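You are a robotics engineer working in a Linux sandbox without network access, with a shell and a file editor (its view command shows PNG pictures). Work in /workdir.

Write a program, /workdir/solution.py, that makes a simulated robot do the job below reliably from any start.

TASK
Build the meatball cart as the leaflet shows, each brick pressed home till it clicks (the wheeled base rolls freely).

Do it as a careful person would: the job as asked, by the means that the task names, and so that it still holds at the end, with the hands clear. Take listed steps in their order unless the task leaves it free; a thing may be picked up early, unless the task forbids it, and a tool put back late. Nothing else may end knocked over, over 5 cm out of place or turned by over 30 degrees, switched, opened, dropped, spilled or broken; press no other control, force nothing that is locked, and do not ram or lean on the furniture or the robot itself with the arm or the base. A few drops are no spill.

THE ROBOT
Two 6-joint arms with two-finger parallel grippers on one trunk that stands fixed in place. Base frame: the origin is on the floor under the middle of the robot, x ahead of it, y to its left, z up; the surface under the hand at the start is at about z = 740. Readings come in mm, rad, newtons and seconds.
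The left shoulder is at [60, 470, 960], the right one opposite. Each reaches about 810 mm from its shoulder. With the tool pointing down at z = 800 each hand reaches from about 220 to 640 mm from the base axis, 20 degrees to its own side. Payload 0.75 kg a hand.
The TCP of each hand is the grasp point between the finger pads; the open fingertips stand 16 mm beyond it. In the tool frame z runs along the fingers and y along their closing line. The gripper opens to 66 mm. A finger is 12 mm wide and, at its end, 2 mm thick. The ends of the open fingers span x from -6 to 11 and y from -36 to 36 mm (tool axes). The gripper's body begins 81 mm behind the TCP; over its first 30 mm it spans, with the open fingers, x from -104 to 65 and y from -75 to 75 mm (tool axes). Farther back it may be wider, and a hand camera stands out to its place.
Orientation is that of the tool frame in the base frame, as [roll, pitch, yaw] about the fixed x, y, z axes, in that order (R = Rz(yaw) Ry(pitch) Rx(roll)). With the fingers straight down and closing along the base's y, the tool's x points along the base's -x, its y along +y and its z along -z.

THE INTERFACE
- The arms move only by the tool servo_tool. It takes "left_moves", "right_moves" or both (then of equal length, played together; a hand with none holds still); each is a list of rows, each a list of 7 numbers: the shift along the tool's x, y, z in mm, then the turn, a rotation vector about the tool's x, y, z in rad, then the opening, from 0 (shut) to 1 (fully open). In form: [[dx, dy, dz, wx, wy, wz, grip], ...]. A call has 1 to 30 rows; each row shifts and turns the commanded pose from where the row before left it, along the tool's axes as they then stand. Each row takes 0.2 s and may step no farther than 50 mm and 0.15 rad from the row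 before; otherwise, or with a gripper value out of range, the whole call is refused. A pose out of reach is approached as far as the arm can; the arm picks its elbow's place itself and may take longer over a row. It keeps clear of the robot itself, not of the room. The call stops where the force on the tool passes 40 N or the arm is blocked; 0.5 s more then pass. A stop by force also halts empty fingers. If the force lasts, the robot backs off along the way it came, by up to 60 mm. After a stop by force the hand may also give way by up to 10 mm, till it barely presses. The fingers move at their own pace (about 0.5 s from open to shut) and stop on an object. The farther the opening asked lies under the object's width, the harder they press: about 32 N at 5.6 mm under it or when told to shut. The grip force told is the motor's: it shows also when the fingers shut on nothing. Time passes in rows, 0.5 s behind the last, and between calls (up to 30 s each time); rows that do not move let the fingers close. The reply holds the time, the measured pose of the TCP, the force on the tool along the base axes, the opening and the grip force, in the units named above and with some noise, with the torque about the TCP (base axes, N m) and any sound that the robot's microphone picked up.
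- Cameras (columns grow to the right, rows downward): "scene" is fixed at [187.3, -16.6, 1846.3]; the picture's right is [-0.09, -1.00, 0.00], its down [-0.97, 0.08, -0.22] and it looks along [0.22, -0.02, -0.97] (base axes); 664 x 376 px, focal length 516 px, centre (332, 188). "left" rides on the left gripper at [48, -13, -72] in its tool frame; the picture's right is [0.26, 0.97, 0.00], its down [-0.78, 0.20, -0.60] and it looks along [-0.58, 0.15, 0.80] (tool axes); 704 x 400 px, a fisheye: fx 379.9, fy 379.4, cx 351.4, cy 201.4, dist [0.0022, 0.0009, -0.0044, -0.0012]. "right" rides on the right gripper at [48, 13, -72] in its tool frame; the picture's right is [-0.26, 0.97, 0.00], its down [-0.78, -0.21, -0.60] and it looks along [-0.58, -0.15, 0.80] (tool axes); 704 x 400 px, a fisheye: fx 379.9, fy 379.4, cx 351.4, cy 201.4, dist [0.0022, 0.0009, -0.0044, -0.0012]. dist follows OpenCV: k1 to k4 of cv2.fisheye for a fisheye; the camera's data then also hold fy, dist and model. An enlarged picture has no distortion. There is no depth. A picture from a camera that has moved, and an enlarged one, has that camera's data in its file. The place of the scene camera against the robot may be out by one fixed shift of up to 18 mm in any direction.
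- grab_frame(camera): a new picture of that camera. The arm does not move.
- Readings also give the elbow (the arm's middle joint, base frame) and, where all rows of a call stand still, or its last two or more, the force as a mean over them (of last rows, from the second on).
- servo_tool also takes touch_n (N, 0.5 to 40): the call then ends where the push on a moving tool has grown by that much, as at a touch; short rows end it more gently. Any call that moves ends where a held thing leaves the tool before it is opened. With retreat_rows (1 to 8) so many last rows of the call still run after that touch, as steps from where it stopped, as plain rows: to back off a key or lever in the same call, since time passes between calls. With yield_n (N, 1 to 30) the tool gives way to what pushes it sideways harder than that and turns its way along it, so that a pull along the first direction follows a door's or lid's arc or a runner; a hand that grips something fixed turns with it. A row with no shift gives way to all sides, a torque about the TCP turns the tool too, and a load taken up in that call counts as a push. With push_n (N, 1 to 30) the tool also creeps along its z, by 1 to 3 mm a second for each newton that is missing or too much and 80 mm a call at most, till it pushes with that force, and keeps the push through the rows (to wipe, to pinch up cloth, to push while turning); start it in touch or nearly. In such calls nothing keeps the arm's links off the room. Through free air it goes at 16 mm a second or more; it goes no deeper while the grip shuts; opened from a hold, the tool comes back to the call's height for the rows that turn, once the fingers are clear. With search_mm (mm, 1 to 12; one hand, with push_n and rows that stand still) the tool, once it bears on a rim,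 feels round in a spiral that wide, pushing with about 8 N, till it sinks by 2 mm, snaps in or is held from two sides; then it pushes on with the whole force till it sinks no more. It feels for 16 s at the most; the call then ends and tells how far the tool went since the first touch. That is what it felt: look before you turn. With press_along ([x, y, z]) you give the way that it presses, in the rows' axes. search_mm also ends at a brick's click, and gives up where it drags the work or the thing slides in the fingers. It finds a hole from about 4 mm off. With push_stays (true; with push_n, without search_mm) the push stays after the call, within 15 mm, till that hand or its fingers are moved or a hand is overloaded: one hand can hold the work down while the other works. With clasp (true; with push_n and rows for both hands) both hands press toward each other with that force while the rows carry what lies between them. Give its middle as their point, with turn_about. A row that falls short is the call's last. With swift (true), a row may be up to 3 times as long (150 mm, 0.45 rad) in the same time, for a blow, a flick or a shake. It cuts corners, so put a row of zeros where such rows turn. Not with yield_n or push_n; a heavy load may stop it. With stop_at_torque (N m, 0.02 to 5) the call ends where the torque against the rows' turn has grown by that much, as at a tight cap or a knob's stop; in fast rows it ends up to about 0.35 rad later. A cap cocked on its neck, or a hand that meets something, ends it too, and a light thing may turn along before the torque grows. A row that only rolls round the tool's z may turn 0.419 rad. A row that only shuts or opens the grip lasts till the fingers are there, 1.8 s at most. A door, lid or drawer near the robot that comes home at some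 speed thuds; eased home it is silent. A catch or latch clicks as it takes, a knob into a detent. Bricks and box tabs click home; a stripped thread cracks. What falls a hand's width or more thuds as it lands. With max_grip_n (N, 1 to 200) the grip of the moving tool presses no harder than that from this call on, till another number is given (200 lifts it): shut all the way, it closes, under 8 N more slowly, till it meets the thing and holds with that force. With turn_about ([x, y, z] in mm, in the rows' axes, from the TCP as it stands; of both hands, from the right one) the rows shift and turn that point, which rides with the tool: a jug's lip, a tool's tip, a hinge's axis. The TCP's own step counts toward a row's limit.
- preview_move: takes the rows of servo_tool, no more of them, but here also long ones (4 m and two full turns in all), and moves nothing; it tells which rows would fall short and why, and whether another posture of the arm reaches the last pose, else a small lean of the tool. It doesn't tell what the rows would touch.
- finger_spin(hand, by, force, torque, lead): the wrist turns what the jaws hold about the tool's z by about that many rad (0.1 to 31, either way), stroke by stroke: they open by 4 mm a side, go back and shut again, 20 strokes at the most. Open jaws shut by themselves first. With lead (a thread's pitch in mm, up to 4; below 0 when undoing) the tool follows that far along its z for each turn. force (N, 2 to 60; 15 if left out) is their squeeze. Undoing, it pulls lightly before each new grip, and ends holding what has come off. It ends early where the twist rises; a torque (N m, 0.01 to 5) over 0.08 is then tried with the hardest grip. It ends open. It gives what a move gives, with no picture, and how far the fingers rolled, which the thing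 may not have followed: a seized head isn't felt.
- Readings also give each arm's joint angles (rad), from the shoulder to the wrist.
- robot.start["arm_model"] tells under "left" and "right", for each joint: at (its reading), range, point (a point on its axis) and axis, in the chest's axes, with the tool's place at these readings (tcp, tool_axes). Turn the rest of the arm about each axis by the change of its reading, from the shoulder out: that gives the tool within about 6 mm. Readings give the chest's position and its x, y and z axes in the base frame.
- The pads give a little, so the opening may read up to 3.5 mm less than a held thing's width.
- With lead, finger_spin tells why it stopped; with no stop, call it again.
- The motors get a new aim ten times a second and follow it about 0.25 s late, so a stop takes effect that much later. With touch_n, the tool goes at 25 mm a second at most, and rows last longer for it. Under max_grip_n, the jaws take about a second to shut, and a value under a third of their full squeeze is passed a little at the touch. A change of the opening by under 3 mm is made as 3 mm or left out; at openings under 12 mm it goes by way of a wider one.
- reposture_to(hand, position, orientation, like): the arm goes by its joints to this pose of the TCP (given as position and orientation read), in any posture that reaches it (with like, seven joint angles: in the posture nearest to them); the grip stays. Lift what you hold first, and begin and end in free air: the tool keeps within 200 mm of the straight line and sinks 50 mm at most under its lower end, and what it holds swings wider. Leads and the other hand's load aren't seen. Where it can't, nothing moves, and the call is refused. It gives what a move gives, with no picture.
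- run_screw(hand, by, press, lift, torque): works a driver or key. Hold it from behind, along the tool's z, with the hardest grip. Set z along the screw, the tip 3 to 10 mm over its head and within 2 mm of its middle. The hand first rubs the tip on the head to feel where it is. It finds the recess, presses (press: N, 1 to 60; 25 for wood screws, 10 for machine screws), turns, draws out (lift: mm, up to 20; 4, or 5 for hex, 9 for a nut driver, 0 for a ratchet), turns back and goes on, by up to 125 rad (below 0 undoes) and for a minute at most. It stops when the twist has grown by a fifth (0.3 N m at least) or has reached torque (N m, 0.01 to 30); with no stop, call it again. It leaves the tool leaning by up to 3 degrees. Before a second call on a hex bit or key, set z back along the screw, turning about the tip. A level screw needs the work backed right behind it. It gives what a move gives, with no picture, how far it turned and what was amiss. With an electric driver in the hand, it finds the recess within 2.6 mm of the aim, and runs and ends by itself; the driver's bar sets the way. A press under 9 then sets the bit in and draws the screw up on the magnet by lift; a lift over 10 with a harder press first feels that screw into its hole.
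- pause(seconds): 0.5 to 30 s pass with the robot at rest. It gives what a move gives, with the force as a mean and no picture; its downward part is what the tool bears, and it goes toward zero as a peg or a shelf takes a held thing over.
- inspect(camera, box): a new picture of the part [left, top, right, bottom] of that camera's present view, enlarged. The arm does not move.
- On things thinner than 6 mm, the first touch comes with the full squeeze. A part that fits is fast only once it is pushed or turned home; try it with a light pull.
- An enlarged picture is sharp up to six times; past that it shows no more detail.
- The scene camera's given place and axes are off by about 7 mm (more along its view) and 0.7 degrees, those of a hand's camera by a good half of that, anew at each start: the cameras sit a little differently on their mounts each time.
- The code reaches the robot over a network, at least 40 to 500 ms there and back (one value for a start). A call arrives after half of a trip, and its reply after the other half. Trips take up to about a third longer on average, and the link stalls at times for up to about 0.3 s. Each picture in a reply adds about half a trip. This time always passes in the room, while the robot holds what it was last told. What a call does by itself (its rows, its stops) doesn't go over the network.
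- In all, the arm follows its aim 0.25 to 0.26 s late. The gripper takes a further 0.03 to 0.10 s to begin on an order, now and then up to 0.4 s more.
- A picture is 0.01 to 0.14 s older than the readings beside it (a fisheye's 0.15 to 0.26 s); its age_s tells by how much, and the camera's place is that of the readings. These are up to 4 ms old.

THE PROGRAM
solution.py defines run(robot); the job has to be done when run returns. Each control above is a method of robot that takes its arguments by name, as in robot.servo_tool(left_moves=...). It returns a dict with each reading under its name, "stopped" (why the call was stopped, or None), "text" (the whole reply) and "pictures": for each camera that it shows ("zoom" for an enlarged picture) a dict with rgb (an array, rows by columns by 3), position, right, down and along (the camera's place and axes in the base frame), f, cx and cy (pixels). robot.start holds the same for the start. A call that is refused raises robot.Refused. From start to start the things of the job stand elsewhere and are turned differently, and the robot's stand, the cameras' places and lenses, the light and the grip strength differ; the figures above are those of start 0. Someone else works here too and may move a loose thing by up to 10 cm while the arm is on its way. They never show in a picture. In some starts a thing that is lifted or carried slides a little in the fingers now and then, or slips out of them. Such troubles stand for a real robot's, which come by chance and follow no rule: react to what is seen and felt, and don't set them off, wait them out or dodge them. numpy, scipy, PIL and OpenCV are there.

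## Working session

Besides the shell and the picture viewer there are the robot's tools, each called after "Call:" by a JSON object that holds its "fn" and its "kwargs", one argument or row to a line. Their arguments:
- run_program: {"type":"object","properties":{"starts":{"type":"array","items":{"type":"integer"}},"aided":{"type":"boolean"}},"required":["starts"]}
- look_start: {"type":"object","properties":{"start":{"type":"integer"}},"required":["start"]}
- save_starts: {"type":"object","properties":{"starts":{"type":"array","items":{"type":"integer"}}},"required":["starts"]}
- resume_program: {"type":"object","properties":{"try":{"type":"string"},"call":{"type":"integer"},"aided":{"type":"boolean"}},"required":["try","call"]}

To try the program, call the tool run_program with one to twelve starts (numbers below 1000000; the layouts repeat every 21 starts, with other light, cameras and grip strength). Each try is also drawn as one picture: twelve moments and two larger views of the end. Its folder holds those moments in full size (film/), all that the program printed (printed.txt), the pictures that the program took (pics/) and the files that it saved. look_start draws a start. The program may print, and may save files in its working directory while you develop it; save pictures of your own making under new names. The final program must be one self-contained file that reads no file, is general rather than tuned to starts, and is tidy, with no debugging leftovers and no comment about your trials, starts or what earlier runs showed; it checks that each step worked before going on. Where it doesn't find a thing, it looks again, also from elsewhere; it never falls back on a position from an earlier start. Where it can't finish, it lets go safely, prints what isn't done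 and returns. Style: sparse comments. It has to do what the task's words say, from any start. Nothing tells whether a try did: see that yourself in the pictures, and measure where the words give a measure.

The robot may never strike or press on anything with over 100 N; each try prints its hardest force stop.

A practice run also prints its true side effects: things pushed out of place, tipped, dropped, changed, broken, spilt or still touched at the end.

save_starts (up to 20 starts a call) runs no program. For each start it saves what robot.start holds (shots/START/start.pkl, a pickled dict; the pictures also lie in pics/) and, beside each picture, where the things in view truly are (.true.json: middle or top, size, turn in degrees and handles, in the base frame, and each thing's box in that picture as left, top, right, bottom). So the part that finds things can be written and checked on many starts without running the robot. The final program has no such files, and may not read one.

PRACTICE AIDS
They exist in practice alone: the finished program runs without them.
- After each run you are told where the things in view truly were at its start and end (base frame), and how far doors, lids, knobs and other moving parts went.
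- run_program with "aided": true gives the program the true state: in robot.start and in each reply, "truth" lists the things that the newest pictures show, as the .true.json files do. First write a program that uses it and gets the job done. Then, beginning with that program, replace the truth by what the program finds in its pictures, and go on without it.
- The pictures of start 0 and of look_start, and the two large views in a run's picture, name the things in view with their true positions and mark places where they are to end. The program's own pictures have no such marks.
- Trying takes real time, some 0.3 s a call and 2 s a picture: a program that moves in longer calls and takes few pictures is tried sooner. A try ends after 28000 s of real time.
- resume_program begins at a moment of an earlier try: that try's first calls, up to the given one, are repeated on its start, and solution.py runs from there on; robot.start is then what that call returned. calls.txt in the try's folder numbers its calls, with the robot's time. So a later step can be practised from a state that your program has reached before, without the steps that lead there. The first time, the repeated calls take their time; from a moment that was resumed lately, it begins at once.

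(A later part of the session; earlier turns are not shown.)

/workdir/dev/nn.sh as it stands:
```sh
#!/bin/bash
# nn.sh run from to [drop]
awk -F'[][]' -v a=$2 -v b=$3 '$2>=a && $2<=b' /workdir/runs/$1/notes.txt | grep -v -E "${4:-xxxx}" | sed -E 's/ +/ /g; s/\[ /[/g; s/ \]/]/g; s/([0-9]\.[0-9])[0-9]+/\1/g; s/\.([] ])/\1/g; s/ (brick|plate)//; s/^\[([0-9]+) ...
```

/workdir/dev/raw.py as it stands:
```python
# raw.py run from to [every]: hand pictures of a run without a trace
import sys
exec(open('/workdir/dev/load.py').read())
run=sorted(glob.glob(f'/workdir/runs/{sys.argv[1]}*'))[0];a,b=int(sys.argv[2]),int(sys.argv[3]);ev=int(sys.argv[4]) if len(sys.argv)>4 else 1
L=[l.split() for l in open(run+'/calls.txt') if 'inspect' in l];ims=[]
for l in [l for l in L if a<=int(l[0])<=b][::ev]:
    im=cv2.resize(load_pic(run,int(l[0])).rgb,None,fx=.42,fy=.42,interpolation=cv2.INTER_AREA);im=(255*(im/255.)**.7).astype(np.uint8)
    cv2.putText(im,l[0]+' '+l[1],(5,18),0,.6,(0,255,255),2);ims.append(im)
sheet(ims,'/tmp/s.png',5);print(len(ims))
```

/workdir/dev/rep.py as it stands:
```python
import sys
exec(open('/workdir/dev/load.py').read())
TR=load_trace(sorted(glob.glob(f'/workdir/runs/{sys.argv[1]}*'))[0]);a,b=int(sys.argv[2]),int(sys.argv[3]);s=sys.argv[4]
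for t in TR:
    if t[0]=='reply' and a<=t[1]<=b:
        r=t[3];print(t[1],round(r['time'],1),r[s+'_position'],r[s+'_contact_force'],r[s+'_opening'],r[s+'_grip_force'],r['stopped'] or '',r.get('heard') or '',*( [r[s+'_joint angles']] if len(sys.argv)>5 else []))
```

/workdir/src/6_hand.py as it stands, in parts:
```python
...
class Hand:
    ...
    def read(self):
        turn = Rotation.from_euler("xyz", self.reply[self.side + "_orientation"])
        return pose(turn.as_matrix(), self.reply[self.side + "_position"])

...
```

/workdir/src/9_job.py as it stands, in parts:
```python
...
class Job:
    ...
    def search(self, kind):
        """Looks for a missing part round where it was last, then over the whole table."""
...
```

```bash
cd /workdir; cat /tmp/t50.log | awk '{printf "%s:%s/%s ", substr($1,10),$3,$5} /STUCK/{print}'; echo; bash dev/nn.sh 038_start32 245 330 ' at |held' | tail -42
```

```text
0:10/0 1:12/0 2:8/0 3:11/0 4:14/0 5:11/0 6:22/0 7:9/0 8:9/0 9:10/0 10:13/0 11:12/0 12:16/0 13:9/0 14:13/0 15:12/0 16:13/0 17:16/0 18:11/0 19:11/0 
291 look yellow 3x4 not seen
291 TROUBLE the yellow 3x4 was not where it had been
295 anchored [-2.0 0.9 -7.7]
296 weak 0.1 0.6 7
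296 look yellow 3x4 not seen
298 weak 0.3 0.3 10
298 look yellow 3x4 not seen
300 weak 0.1 0.3 5
300 look yellow 3x4 not seen
302 FALLEN 0.3 51 [346 200 764] 1.5
302 look 
304 FALLEN 0.5 98 [382 166 754] 3.0
304 look 
306 FALLEN 0.3 92 [307 72 764] 2.8
306 look 
308 found: yellow 3x4 [291 119] -> [291 119] 0.8 308
308 look 
308 pick yellow 3x4 left [291 119] cost 8 tilt -0.0 off -6 z 0.8 open 61.6 
309 heard thud, thud
312 anchored [0.1 -1.1 2.1]
313 weak 0.0 0.4 16
313 gone: yellow 3x4 [291 119] 313
313 look yellow 3x4 not seen
313 TROUBLE the yellow 3x4 was not where it had been
315 FALLEN 0.0 18 [414 56 761] 1.6
315 look 
317 FALLEN 0.0 45 [300 181 764] 1.5
317 look 
319 gone: white 2x2 [455 277] 319
319 found: white 2x2 [361 80] -> [361 80] 0.9 319
319 FALLEN
319 look 
321 FALLEN 0.0 58 [276 218 771] 1.6
321 look 
323 FALLEN
323 look 
325 FALLEN 0.0 51 [249 54 764] 1.5
325 look 
327 FALLEN 0.0 43 [258 -35 763] 1.6
327 look 
329 FALLEN 0.0 33 [428 81 778] 2.1
329 look 
```

```bash
cd /workdir && bash dev/nn.sh 038_start26 560 669 ' at |held|along' | tail -42; echo; bash dev/nn.sh 038_start48 715 800 ' at |held|along' | tail -32
```

```text
561 look cart (0.7, 265)
563 look cart (0.7, 242)
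567 look cart (0.7, 235)
567 thread [1.8 1.3 15.1 0.0 0.1 -0.0] [-9 8 2]
574 land [-4.2 -0.1 1.1] 3.5 -> [-3.2 -0.2 -2.6] 14.2 
575 eased [-3.0 -0.2 -2.4] 4.5 
576 SLID [-2.6 -0.0 -2 -0.0 -17.7 0]
576 seen [0.7 1.4 0.9 1.3 -1.3 -1.0] 0.2 89
578 heard click, pop
578 CAME UP
579 hard [-4.3 0.9 2.4] 2.8 -> [-4.3 0.9 2.4] 2.8 CLICK
581 home [-1.5 0.1 0.8] 8.3
585 weak 0.1 1.0 51
585 look cart not seen
587 weak 0.1 1.0 147
587 MOVED cart 44
587 found: cart [431 174] -> [451 134] 0.7 587
587 look cart (0.7, 895)
593 thumb [24 24 76.4] [-3.0 2.2 -7.2] [0.7 -1.1 4] 
596 look cart (0.7, 410)
604 thumb [0 16 76.4] [0.1 -0.3 0.1] [-8 7.6 -0.4] 
607 look cart (0.6, 349)
620 thumb [32 -16 76.4] [0.5 2 -0.1] [-9.3 6.6 -0.8] 
623 look cart (0.6, 339)
634 thumb [0 -24 50.8] [1.1 0.1 3.9] [-2 0.6 1.3] 
637 look cart (0.6, 320)
649 thumb [-32 0 76.4] [0.2 0.7 -0.3] [-0.1 -0.2 0.8] 
652 look cart (0.7, 358)
661 thumb [-24 -24 76.4] [-0.2 0.0 3.9] [-3.4 4 -0.5] 
664 look cart (0.7, 387)
664 DONE 11 brown 1x1 round loose 1 cpu 99

733 mount window frame gate 19.2 [-1 0 0] roll 1.1
735 look cart (0.7, 464)
737 look cart (0.7, 404)
741 look cart (0.8, 357)
741 thread [-1.7 1.5 14.4 0.0 0.0 -0.1] [-10 2 2]
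748 land [3.4 -0.0 3.7] 4.8 -> [2.6 0.5 -3.5] 11.1 
749 eased [2.3 0.4 -3.8] 5.4 
750 seen [-3.6 0.4 1.7 0.0 0.0 1.3] 0.3 129
753 weak 0.3 0.9 141
753 look cart not seen
758 TROUBLE the cart is not where it was
758 put window frame [390 170] 0.0
760 look 
761 down [-1.6 2.0 0 0.4 0.3 0.0] [2.4 -2.5 8.1]
765 look window frame (0.7, 131)
767 weak 0.1 1.0 197
767 MOVED cart 47
767 found: cart [506 300] -> [553 302] 0.8 767
767 look cart (0.8, 804)
767 pick window frame left [391 170] cost 1 tilt -0.0 off 0 z 27.1 open 29.6 
769 look window frame (0.7, 139)
771 shut 14.5 33.1
773 look 
773 mount window frame gate 19.2 [-1 0 0] roll 1.2
775 look cart (0.7, 475)
777 look cart (0.8, 387)
784 look cart (0.8, 373)
784 thread [-1.8 0.2 14.0 -0.1 -0.1 -0.1] [-10 4 1]
788 heard click
788 land [4.0 -0.2 3.3] 5.7 -> [3.7 -0.2 0.0] 9.9 CLICK
792 look cart (0.7, 683)
792 DONE 12 window frame loose 0 cpu 133
```

```bash
cd /workdir && bash dev/nn.sh 038_start32 225 292 ' at |along' | tail -42; python3 dev/raw.py 038_start32 270 313
```

```text
230 land [-1.3 -1.0 3.7] 9.8 -> [-1.8 -1.2 3.6] 22.6 
231 eased [-1.7 -1.1 3.7] 12.1 
232 held 0.8 194 [0.0 -0.0 -0.1 -0.1 0.3 -0.2] | slid 0.7 
232 seen [-0.1 -1.0 4.3 0.2 0.9 0.1] 0.7 128
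235 held 0.7 187 [-0.0 0 -0.1 -0.2 0.3 -0.2] | slid 0.7 
235 look cart (0.7, 146)
244 land [-0.4 0.6 3.0] 7.7 -> [-0.5 0.2 2.5] 21.6 
245 eased [-0.5 0.2 2.5] 11.5 
246 held 0.7 189 [0 -0.0 -0.1 -0.2 0.3 -0.2] | slid 0.7 
246 seen [0.1 0.0 2.8 -0.2 0.5 0.1] 0.8 126
249 heard click
249 hard [-0.0 0.3 2.6] 11.5 -> [1.9 0.3 -0.9] 27.3 CLICK
250 home [1.0 0.2 -0.8] 29.2
254 look cart (0.7, 418)
265 thumb [-40 0 57.2] [-1.5 1.0 -0.6] [8.7 0.6 38.5] 
266 DONE 4 yellow 3x4 loose 0 cpu 54
266 pick yellow 3x4 right [395 -296] cost 14 tilt 0.6 off 0 z 3.7 open 61.6 
268 look yellow 3x4 (0.8, 250)
271 shut 46.8 33.4
273 held 0.6 170 [-0.5 -0 0.2 -0.0 -0.3 0.0] | slid 0.6 
273 look 
273 put yellow 3x4 [330 140] 0.0
277 anchored [-0.6 -2.7 -4.2]
278 held 0.6 156 [-0.5 -0.0 0.1 -0.3 -0.2 -0.0] | slid 0.6 
278 look 
279 down [-1.5 -1.3 0.1 -0.4 0.0 -0.1] [-6.8 -13.7 8.8]
283 look yellow 3x4 (0.7, 224)
283 pick yellow 3x4 left [332 142] cost 8 tilt -0.0 off -6 z 0.8 open 61.6 
290 anchored [7.9 -0.9 12.9]
291 weak 0.1 0.7 28
291 found: red sloped [443 153] -> [443 140] 0.7 291
291 look yellow 3x4 not seen
291 TROUBLE the yellow 3x4 was not where it had been
12
```

View /tmp/s.png

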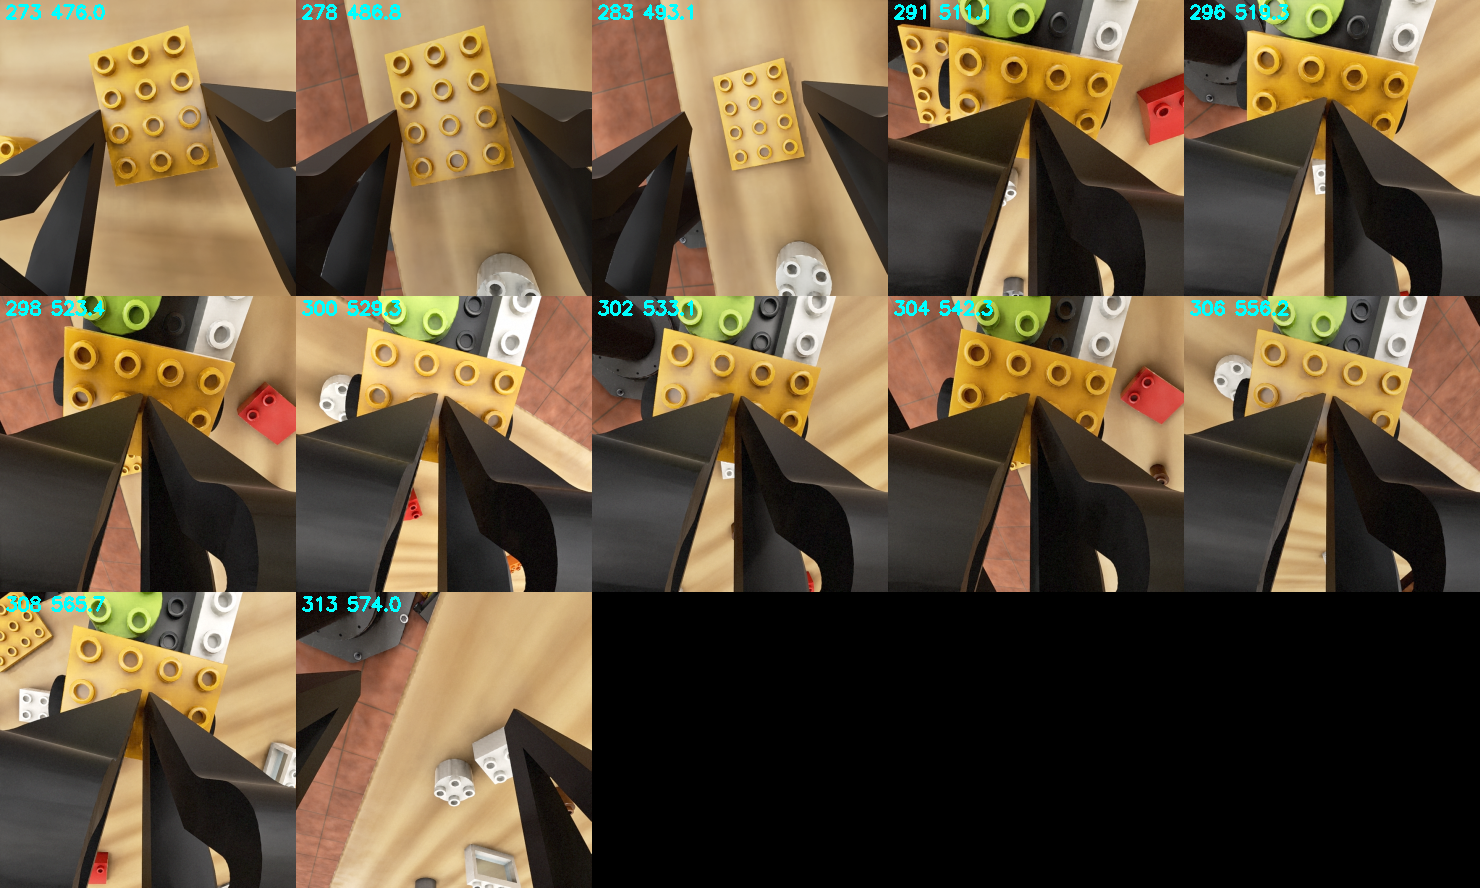

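```bash
cd /workdir && python3 dev/rep.py 038_start32 264 267 left | cut -c1-200; python3 dev/show.py 038_start48 741,750,753,784 038_start26 563,567,576,585 ogs; python3 dev/rep.py 038_start48 741 754 left | cut -c1-160
```

```text
264 462.3 [484.4, 501.6, 813.4] [2.8, 0.4, 35.0] 0.0 25.2  
265 463.3 [484.9, 501.4, 813.3] [8.7, 0.6, 38.5] 0.0 25.5  
266 463.9 [485.1, 500.8, 814.2] [1.6, 0.5, 1.3] 0.0 0.1 stopped in row 1 (left hand): the force on the tool passed its limit at 41 N (the readings are from after the stop); the commanded pose is now t
267 467.8 [485.0, 500.7, 814.0] [0.6, 0.5, 0.6] 0.0 0.0  
742 1291.5 [437.2, 302.0, 851.0] [-9.6, 4.2, 1.9] 14.5 33.2  
743 1293.1 [441.8, 300.9, 844.0] [-8.6, 3.1, 4.8] 14.5 33.1  
744 1294.1 [443.0, 301.3, 843.3] [-2.6, 2.8, 11.2] 14.5 33.0  
745 1295.0 [443.4, 301.4, 841.1] [-4.1, 1.8, 10.8] 14.5 32.6  
746 1296.0 [442.5, 301.3, 839.8] [-5.3, 2.6, 10.8] 14.5 33.5  
747 1297.0 [442.1, 301.1, 839.1] [-0.6, 0.6, 11.3] 14.5 33.7  
748 1298.0 [441.3, 301.3, 836.8] [0.6, 0.8, 11.1] 14.5 32.6  
749 1299.0 [441.1, 301.2, 836.5] [0.0, 0.2, 5.4] 14.5 32.7  
751 1300.2 [441.8, 301.0, 837.3] [-4.3, 1.5, -2.2] 14.5 32.9  
752 1302.0 [438.6, 300.8, 855.8] [0.1, -0.4, -8.6] 14.5 33.0  
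754 1303.3 [438.9, 300.9, 856.4] [-5.0, 2.1, -2.8] 14.5 33.4  
```

View /tmp/s.png

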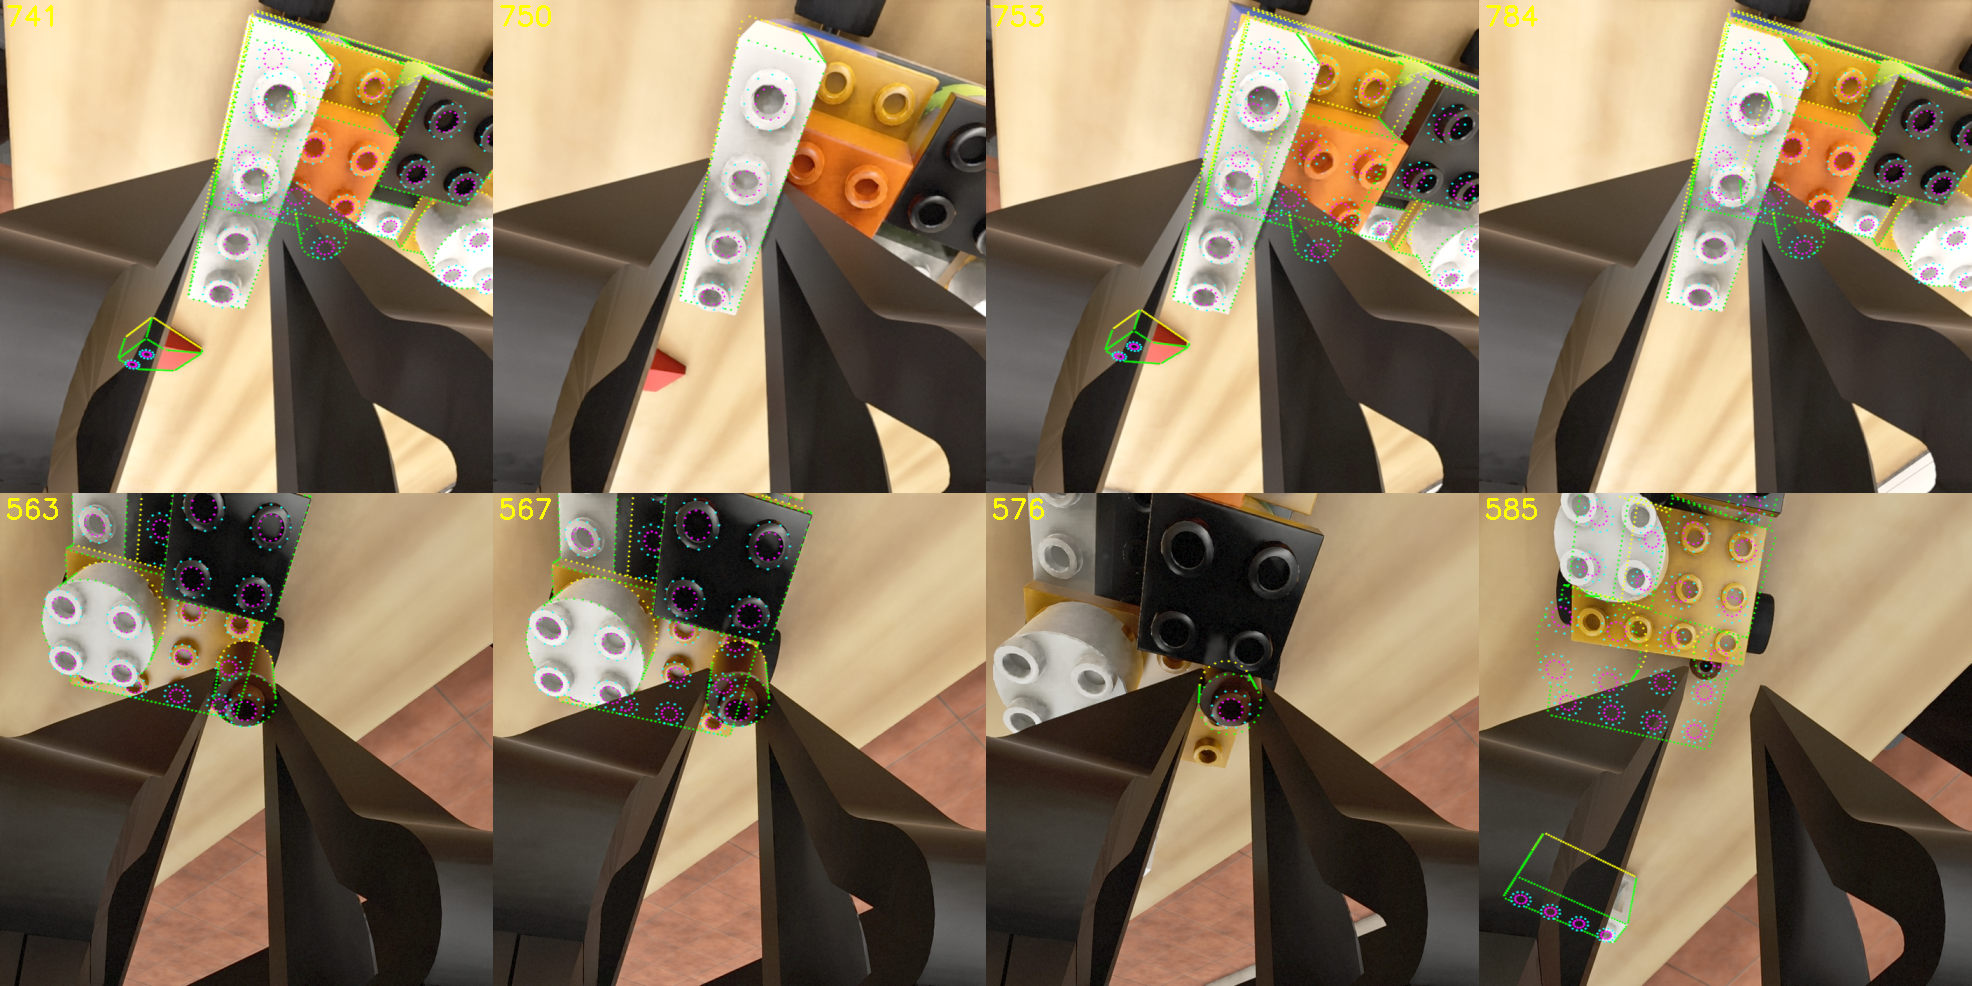

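```bash
cd /workdir && cat > dev/t51.py <<'E'
import sys,glob,re
num=lambda s:[float(x) for x in re.findall(r'-?\d+\.?\d*',s)]
rows=[]
for pre in sys.argv[2:]:
  for f in sorted(glob.glob(f'/workdir/runs/{pre}*/notes.txt')):
    if '027_start10' in f: continue
    L=open(f).read().split('\n');name=''
    for i,l in enumerate(L):
        m=re.search('mount (.*) gate',l)
        if m: name=m.group(1)
        if '  land' in l and re.search(sys.argv[1],name):
            v=num(l[l.index('[',3):]);out='C' if 'CLICK' in l else ''
            for x in L[i+1:] if not out else []:
                if 'eased' in x and 'CLICK' in x: out+='eC';break
                if 'SLID' in x: out+='slid%d '%num(x[x.index('[',3):])[4]
                if '  seen' in x: s=num(x[x.index('[',3):]);out+=f'seen({s[0]:.1f} {s[1]:.1f} {s[2]:.1f} y{s[5]:.1f} s{s[6]:.1f}) '
                if '  hard' in x: out+='H'+'C'*('CLICK' in x)+' '
                if 'CAME' in x: out+='UP '
                if re.search('  land|DONE|TROUBLE|home|thumb',x): break
            rows.append((v[2],v[1],v[3],v[6],v[7],out,f[14:17]+'/'+f.split('start')[1].split('/')[0]+l.split()[0]))
print('clicks:',' '.join(f'{r[0]:.1f}/{r[4]:.0f}' for r in sorted(rows) if r[5]=='C'))
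for r in sorted(rows):
    if r[5]!='C': print(f'z0 {r[0]:4.1f} y {r[1]:4.1f} F {r[2]:4.1f} > z {r[3]:4.1f} F {r[4]:4.1f}',r[5],r[6])
E
python3 dev/t51.py window 028 029 037 038; python3 dev/t51.py 1x1 028 029 037 038
```

```text
clicks: 2.1/12 2.3/11 2.3/11 2.4/11 2.5/12 2.5/11 2.6/14 2.8/10 2.8/16 2.9/8 2.9/10 3.0/15 3.0/8 3.0/14 3.0/14 3.0/14 3.0/12 3.0/12 3.1/17 3.1/12 3.1/10 3.2/13 3.2/11 3.2/17 3.2/9 3.2/15 3.2/11 3.2/13 3.3/14 3.3/10 3.3/11 3.4/13 3.5/10 3.5/14 3.6/12 3.7/12 3.8/14 4.5/14 4.9/10
z0  2.8 y  0.3 F  8.7 > z  2.7 F 12.5 seen(-0.4 0.1 3.1 y-0.1 s0.8) HC  029/1[557]
z0  3.2 y -0.5 F  6.6 > z  2.5 F 12.4 seen(0.3 -0.2 2.1 y-0.1 s0.8) H  028/9[589]
z0  3.2 y  1.2 F  6.5 > z  2.7 F 13.3 seen(0.0 0.1 2.8 y0.0 s0.6) HC  028/10[543]
z0  3.3 y -0.1 F  8.7 > z  2.9 F 12.8 seen(0.1 -0.1 2.0 y-0.1 s0.7) HC  037/19[610]
z0  3.3 y -0.3 F  5.3 > z -0.9 F 13.7 seen(-2.9 2.2 4.0 y-1.1 s0.3)  038/28[684]
z0  3.5 y -0.7 F  8.2 > z  1.8 F 12.2 seen(0.2 -0.1 1.5 y-0.1 s0.7) HC  028/7[582]
z0  3.5 y  1.0 F  7.8 > z  3.2 F 12.4 seen(-0.8 1.2 3.5 y0.1 s0.7)  029/13[559]
z0  3.7 y  1.3 F 10.1 > z -5.2 F  5.1 seen(-3.1 3.0 3.5 y0.3 s0.2)  038/29[557]
z0  3.7 y -0.1 F  7.3 > z  3.3 F 15.4 seen(-0.1 -1.0 3.5 y0.4 s0.7)  038/29[542]
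z0  3.7 y -0.2 F 11.3 > z  3.6 F 12.3 seen(0.1 -1.0 4.2 y-0.3 s0.6) seen(1.7 3.2 2.8 y0.1 s0.3)  028/10[530]
z0  3.7 y  0.3 F 10.3 > z  3.8 F 12.3 seen(-0.4 0.9 4.2 y0.2 s0.7)  029/12[729]
z0  3.8 y -0.1 F  4.8 > z -3.5 F 11.1 seen(-3.7 0.5 1.7 y1.3 s0.4)  038/48[748]
z0  3.8 y -0.4 F  0.9 > z -15.4 F  2.7 seen(-1.1 5.1 4.8 y0.0 s0.2) seen(-4.2 2.0 2.9 y0.6 s0.1)  028/9[683]
z0  3.9 y  0.3 F 10.5 > z  3.8 F 13.6 seen(-1.2 -0.2 4.3 y-0.3 s0.8)  029/1[543]
z0  3.9 y  0.6 F  9.5 > z  3.8 F 13.2 seen(-0.1 1.0 3.6 y-0.0 s0.7)  029/9[627]
z0  3.9 y  0.1 F  9.3 > z  4.0 F 13.0 seen(-0.8 -0.7 3.9 y-0.0 s0.7)  038/22[768]
z0  4.0 y  0.3 F  9.2 > z  3.8 F 14.0 seen(0.1 1.1 3.5 y0.1 s0.8)  029/12[670]
z0  4.0 y  0.9 F  7.7 > z  3.8 F 14.3 seen(0.5 0.9 3.4 y0.2 s0.8) seen(3.5 0.6 7.8 y0.4 s0.4)  028/9[579]
z0  4.1 y  0.2 F -0.8 > z  3.9 F 13.2 seen(-0.2 0.8 3.8 y-0.0 s0.7)  038/28[749]
z0  4.1 y -0.3 F  8.1 > z  0.0 F 15.3 seen(-0.1 -0.0 0.3 y-0.0 s0.8) HC  038/29[515]
z0  4.3 y -0.4 F  8.1 > z  3.8 F 12.6 seen(0.1 -1.5 4.4 y-0.5 s0.7)  038/22[785]
z0  4.3 y -1.3 F  7.6 > z -2.4 F  5.5 seen(-1.0 1.0 6.2 y0.5 s0.2)  037/25[811]
z0  4.4 y  0.7 F 10.1 > z  0.8 F 12.9 seen(-0.2 0.8 0.8 y0.8 s0.4)  038/28[629]
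z0  4.4 y -1.6 F  0.3 > z  3.9 F 12.7 seen(3.1 -1.2 3.8 y-0.2 s0.7)  038/28[761]
clicks: 1.4/8 1.6/10 1.7/10 1.8/16 1.8/16 2.1/12 2.1/11 2.1/11 2.2/12 2.2/13 2.2/10 2.4/14 2.4/9 2.4/15 2.4/13 2.4/11 2.4/13 2.5/12 2.5/12 2.5/11 2.5/14 2.6/12 2.6/8 2.6/9 2.6/15 2.7/10 2.7/10 2.7/11 2.7/13 2.7/9 2.7/14 2.7/7 2.8/16 2.8/9 2.9/10 2.9/7 2.9/12 2.9/11 3.0/12 3.0/9 3.1/14 3.1/9 3.1/12 3.3/6 3.7/16 4.1/12
z0  1.2 y -0.1 F  3.5 > z -2.6 F 14.2 slid-17 seen(0.7 1.5 1.0 y-1.1 s0.2) UP HC  038/26[574]
z0  1.9 y -0.6 F  7.0 > z  1.4 F 17.5 slid-1 seen(0.3 -1.2 3.5 y0.1 s0.7) seen(0.0 -1.2 4.3 y0.1 s0.7)  038/22[734]
z0  2.5 y  0.9 F  3.6 > z  2.3 F 16.3 seen(1.0 -0.7 2.6 y0.7 s0.8) seen(1.0 0.1 4.3 y0.7 s0.8) seen(-2.7 -2.7 11.0 y0.6 s0.5)  028/10[468]
z0  2.6 y  0.1 F  4.7 > z  2.3 F 15.9 slid0 seen(-1.6 -0.1 3.2 y-0.7 s0.8) seen(-1.0 -0.1 4.2 y-0.7 s0.8) seen(-1.1 1.2 6.0 y0.8 s0.3)  028/11[609]
z0  2.6 y -0.1 F  3.4 > z -2.1 F 10.3 seen(0.1 -1.4 -2.2 y0.1 s0.7) H seen(0.1 -1.4 -2.2 y0.1 s0.7)  038/22[652]
z0  2.8 y  0.1 F 10.4 > z  2.7 F 15.1 seen(1.9 -0.3 2.6 y0.2 s0.7) seen(1.8 0.4 4.3 y0.2 s0.7)  037/25[669]
z0  3.3 y  0.1 F  8.6 > z  3.1 F 17.3 seen(0.4 -0.8 3.3 y-0.2 s0.8) seen(0.4 -0.3 4.3 y-0.2 s0.8) slid1 seen(-1.0 -1.6 12.3 y0.3 s0.7)  028/10[458]
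z0  3.5 y  0.4 F  8.3 > z  3.4 F 15.1 seen(-0.6 0.3 3.6 y-0.1 s0.8) seen(-0.2 0.3 4.2 y-0.1 s0.8) seen(-2.1 -1.0 2.5 y-0.1 s0.3)  028/11[552]
z0  3.6 y -0.4 F  5.9 > z  3.4 F 15.1 seen(-0.6 -1.3 4.2 y0.5 s0.8) seen(-0.6 -1.3 4.3 y0.5 s0.8)  037/2[522]
z0  3.7 y  0.4 F  6.4 > z  3.7 F 15.9 seen(0.7 0.5 4.0 y-0.2 s0.7) seen(0.6 0.7 4.3 y-0.2 s0.7)  029/14[548]
z0  3.7 y -1.7 F  9.3 > z  3.6 F 17.7 seen(0.2 -1.1 4.2 y0.4 s0.7) seen(0.2 -1.0 4.4 y0.4 s0.7)  029/12[587]
z0  3.8 y  0.5 F 12.1 > z  3.8 F 16.2 seen(-2.3 0.5 4.2 y0.4 s0.7) seen(-2.3 0.5 4.3 y0.4 s0.7)  029/12[579]
z0  3.8 y  0.2 F 12.5 > z  3.7 F 19.7 seen(-0.3 -0.4 4.2 y0.1 s0.7) seen(-0.3 -0.4 4.3 y0.1 s0.7)  038/29[453]
z0  3.9 y  0.0 F  7.9 > z  3.9 F 15.3 seen(-1.2 0.5 3.9 y-0.1 s0.7) seen(-1.2 0.7 4.3 y-0.1 s0.7)  029/9[531]
z0  4.0 y  0.7 F  8.5 > z  3.5 F 17.3 seen(-0.1 0.6 4.0 y-0.7 s0.8) seen(0.1 0.6 4.3 y-0.7 s0.8) seen(-2.5 -1.7 2.2 y-1.3 s0.2)  028/11[576]
z0  4.0 y -0.3 F  8.8 > z  3.8 F 15.1 seen(-2.0 0.4 3.9 y0.1 s0.7) seen(-2.0 0.6 4.3 y0.1 s0.7)  037/18[510]
z0  4.0 y -0.2 F 10.8 > z  3.9 F 16.2 seen(-0.3 -1.1 4.0 y0.1 s0.8) seen(-0.5 -1.1 4.3 y0.1 s0.8)  037/25[743]
z0  4.0 y -0.8 F  9.4 > z  3.7 F 16.1 seen(-1.8 -0.3 4.0 y0.2 s0.7) seen(-1.8 -0.2 4.3 y0.2 s0.7) seen(-5.3 -4.0 7.7 y0.5 s0.3)  028/11[508]
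z0  4.0 y -0.3 F  6.2 > z  4.0 F 17.3 seen(-1.1 -0.6 3.9 y0.1 s0.8) seen(-0.9 -0.6 4.3 y0.1 s0.8) seen(-0.5 0.7 1.0 y0.3 s0.4)  028/11[620]
z0  4.1 y  0.4 F  7.8 > z  4.0 F 18.4 seen(0.5 -0.3 4.1 y-0.3 s0.7) seen(0.5 -0.3 4.3 y-0.3 s0.7)  038/22[619]
z0  4.1 y -0.4 F 11.4 > z  4.1 F 16.2 seen(-0.5 -1.0 4.3 y-0.0 s0.8) seen(-0.5 -1.0 4.3 y-0.0 s0.8)  037/25[757]
z0  4.1 y -0.4 F 11.1 > z  4.1 F 15.1 seen(0.5 -0.4 4.3 y0.2 s0.7) seen(0.5 -0.4 4.3 y0.2 s0.7)  037/25[692]
z0  4.1 y  0.3 F 11.6 > z  3.9 F 16.3 seen(1.4 0.3 3.9 y0.3 s0.7) seen(1.4 0.6 4.5 y0.2 s0.7) seen(3.6 -3.2 6.8 y0.9 s0.3)  028/9[512]
z0  4.2 y -0.4 F 10.1 > z  3.9 F 16.6 seen(-0.8 -0.5 4.3 y0.2 s0.7) seen(-0.8 -0.5 4.3 y0.2 s0.7) seen(1.1 -1.8 11.9 y0.2 s0.7)  028/9[521]
z0  4.2 y -0.2 F 11.7 > z  3.8 F 16.9 seen(0.8 -0.6 4.3 y0.1 s0.8) seen(0.8 -0.6 4.3 y0.1 s0.8)  038/29[439]
z0  4.2 y -0.4 F 12.0 > z  4.2 F 15.7 seen(0.3 -0.7 4.1 y0.1 s0.7) seen(0.2 -0.7 4.3 y0.1 s0.7)  037/25[681]
z0  4.2 y -0.2 F 12.8 > z  4.2 F 17.7 seen(1.0 -0.8 4.1 y-0.1 s0.8) seen(1.0 -0.7 4.3 y-0.0 s0.8)  038/29[428]
z0  4.2 y  0.0 F  7.2 > z  4.2 F 16.7 slid0 seen(-1.2 -0.2 3.4 y-0.5 s0.8) seen(-0.6 -0.2 4.2 y-0.5 s0.8) seen(-0.5 -1.6 4.7 y0.6 s0.3)  028/11[565]
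z0  4.3 y -0.5 F  7.5 > z  4.2 F 15.6 seen(0.5 -0.4 4.2 y-0.3 s0.7) seen(0.5 -0.4 4.3 y-0.3 s0.7)  029/9[541]
z0  4.4 y  0.7 F  6.2 > z  3.8 F 15.2 seen(-1.1 0.5 4.2 y-0.4 s0.7) seen(-1.0 0.5 4.3 y-0.4 s0.7) seen(-0.3 1.9 6.3 y0.1 s0.3)  028/11[631]
z0  4.4 y -0.3 F  6.3 > z  4.5 F 15.1 seen(1.2 0.2 4.3 y-0.1 s0.7) seen(1.2 0.2 4.3 y-0.1 s0.7)  037/18[521]
z0  4.4 y -0.8 F  9.9 > z  4.3 F 15.5 seen(-1.2 -0.4 4.5 y0.1 s0.7) seen(-1.2 -0.5 4.3 y0.1 s0.7)  038/26[535]
z0  4.5 y -0.7 F  6.9 > z  4.8 F 16.1 seen(-0.7 -1.1 4.3 y0.3 s0.7) seen(-0.7 -1.1 4.3 y0.3 s0.7)  029/6[573]
z0  4.5 y  0.0 F  7.9 > z  4.2 F 18.5 seen(-0.5 -0.8 4.2 y-0.5 s0.7) seen(-0.5 -0.8 4.3 y-0.5 s0.7)  038/22[630]
z0  4.5 y  0.7 F  8.2 > z  4.3 F 18.4 seen(1.1 -0.3 4.3 y-0.3 s0.7) seen(1.1 -0.3 4.3 y-0.3 s0.7) slid-2  038/22[641]
z0  4.5 y -0.5 F 11.6 > z  4.4 F 15.4 seen(0.1 -0.8 4.3 y0.0 s0.7) seen(0.1 -0.8 4.3 y0.0 s0.7)  037/25[704]
z0  5.2 y -0.7 F 11.3 > z  5.0 F 16.2 seen(-0.5 -0.9 5.1 y0.1 s0.8) seen(-0.2 -0.9 4.3 y0.1 s0.8)  038/23[517]
z0  5.4 y  0.1 F  7.3 > z  5.3 F 15.8 seen(1.2 1.0 5.1 y0.3 s0.7) seen(1.2 0.7 4.3 y0.3 s0.7)  029/6[563]
```

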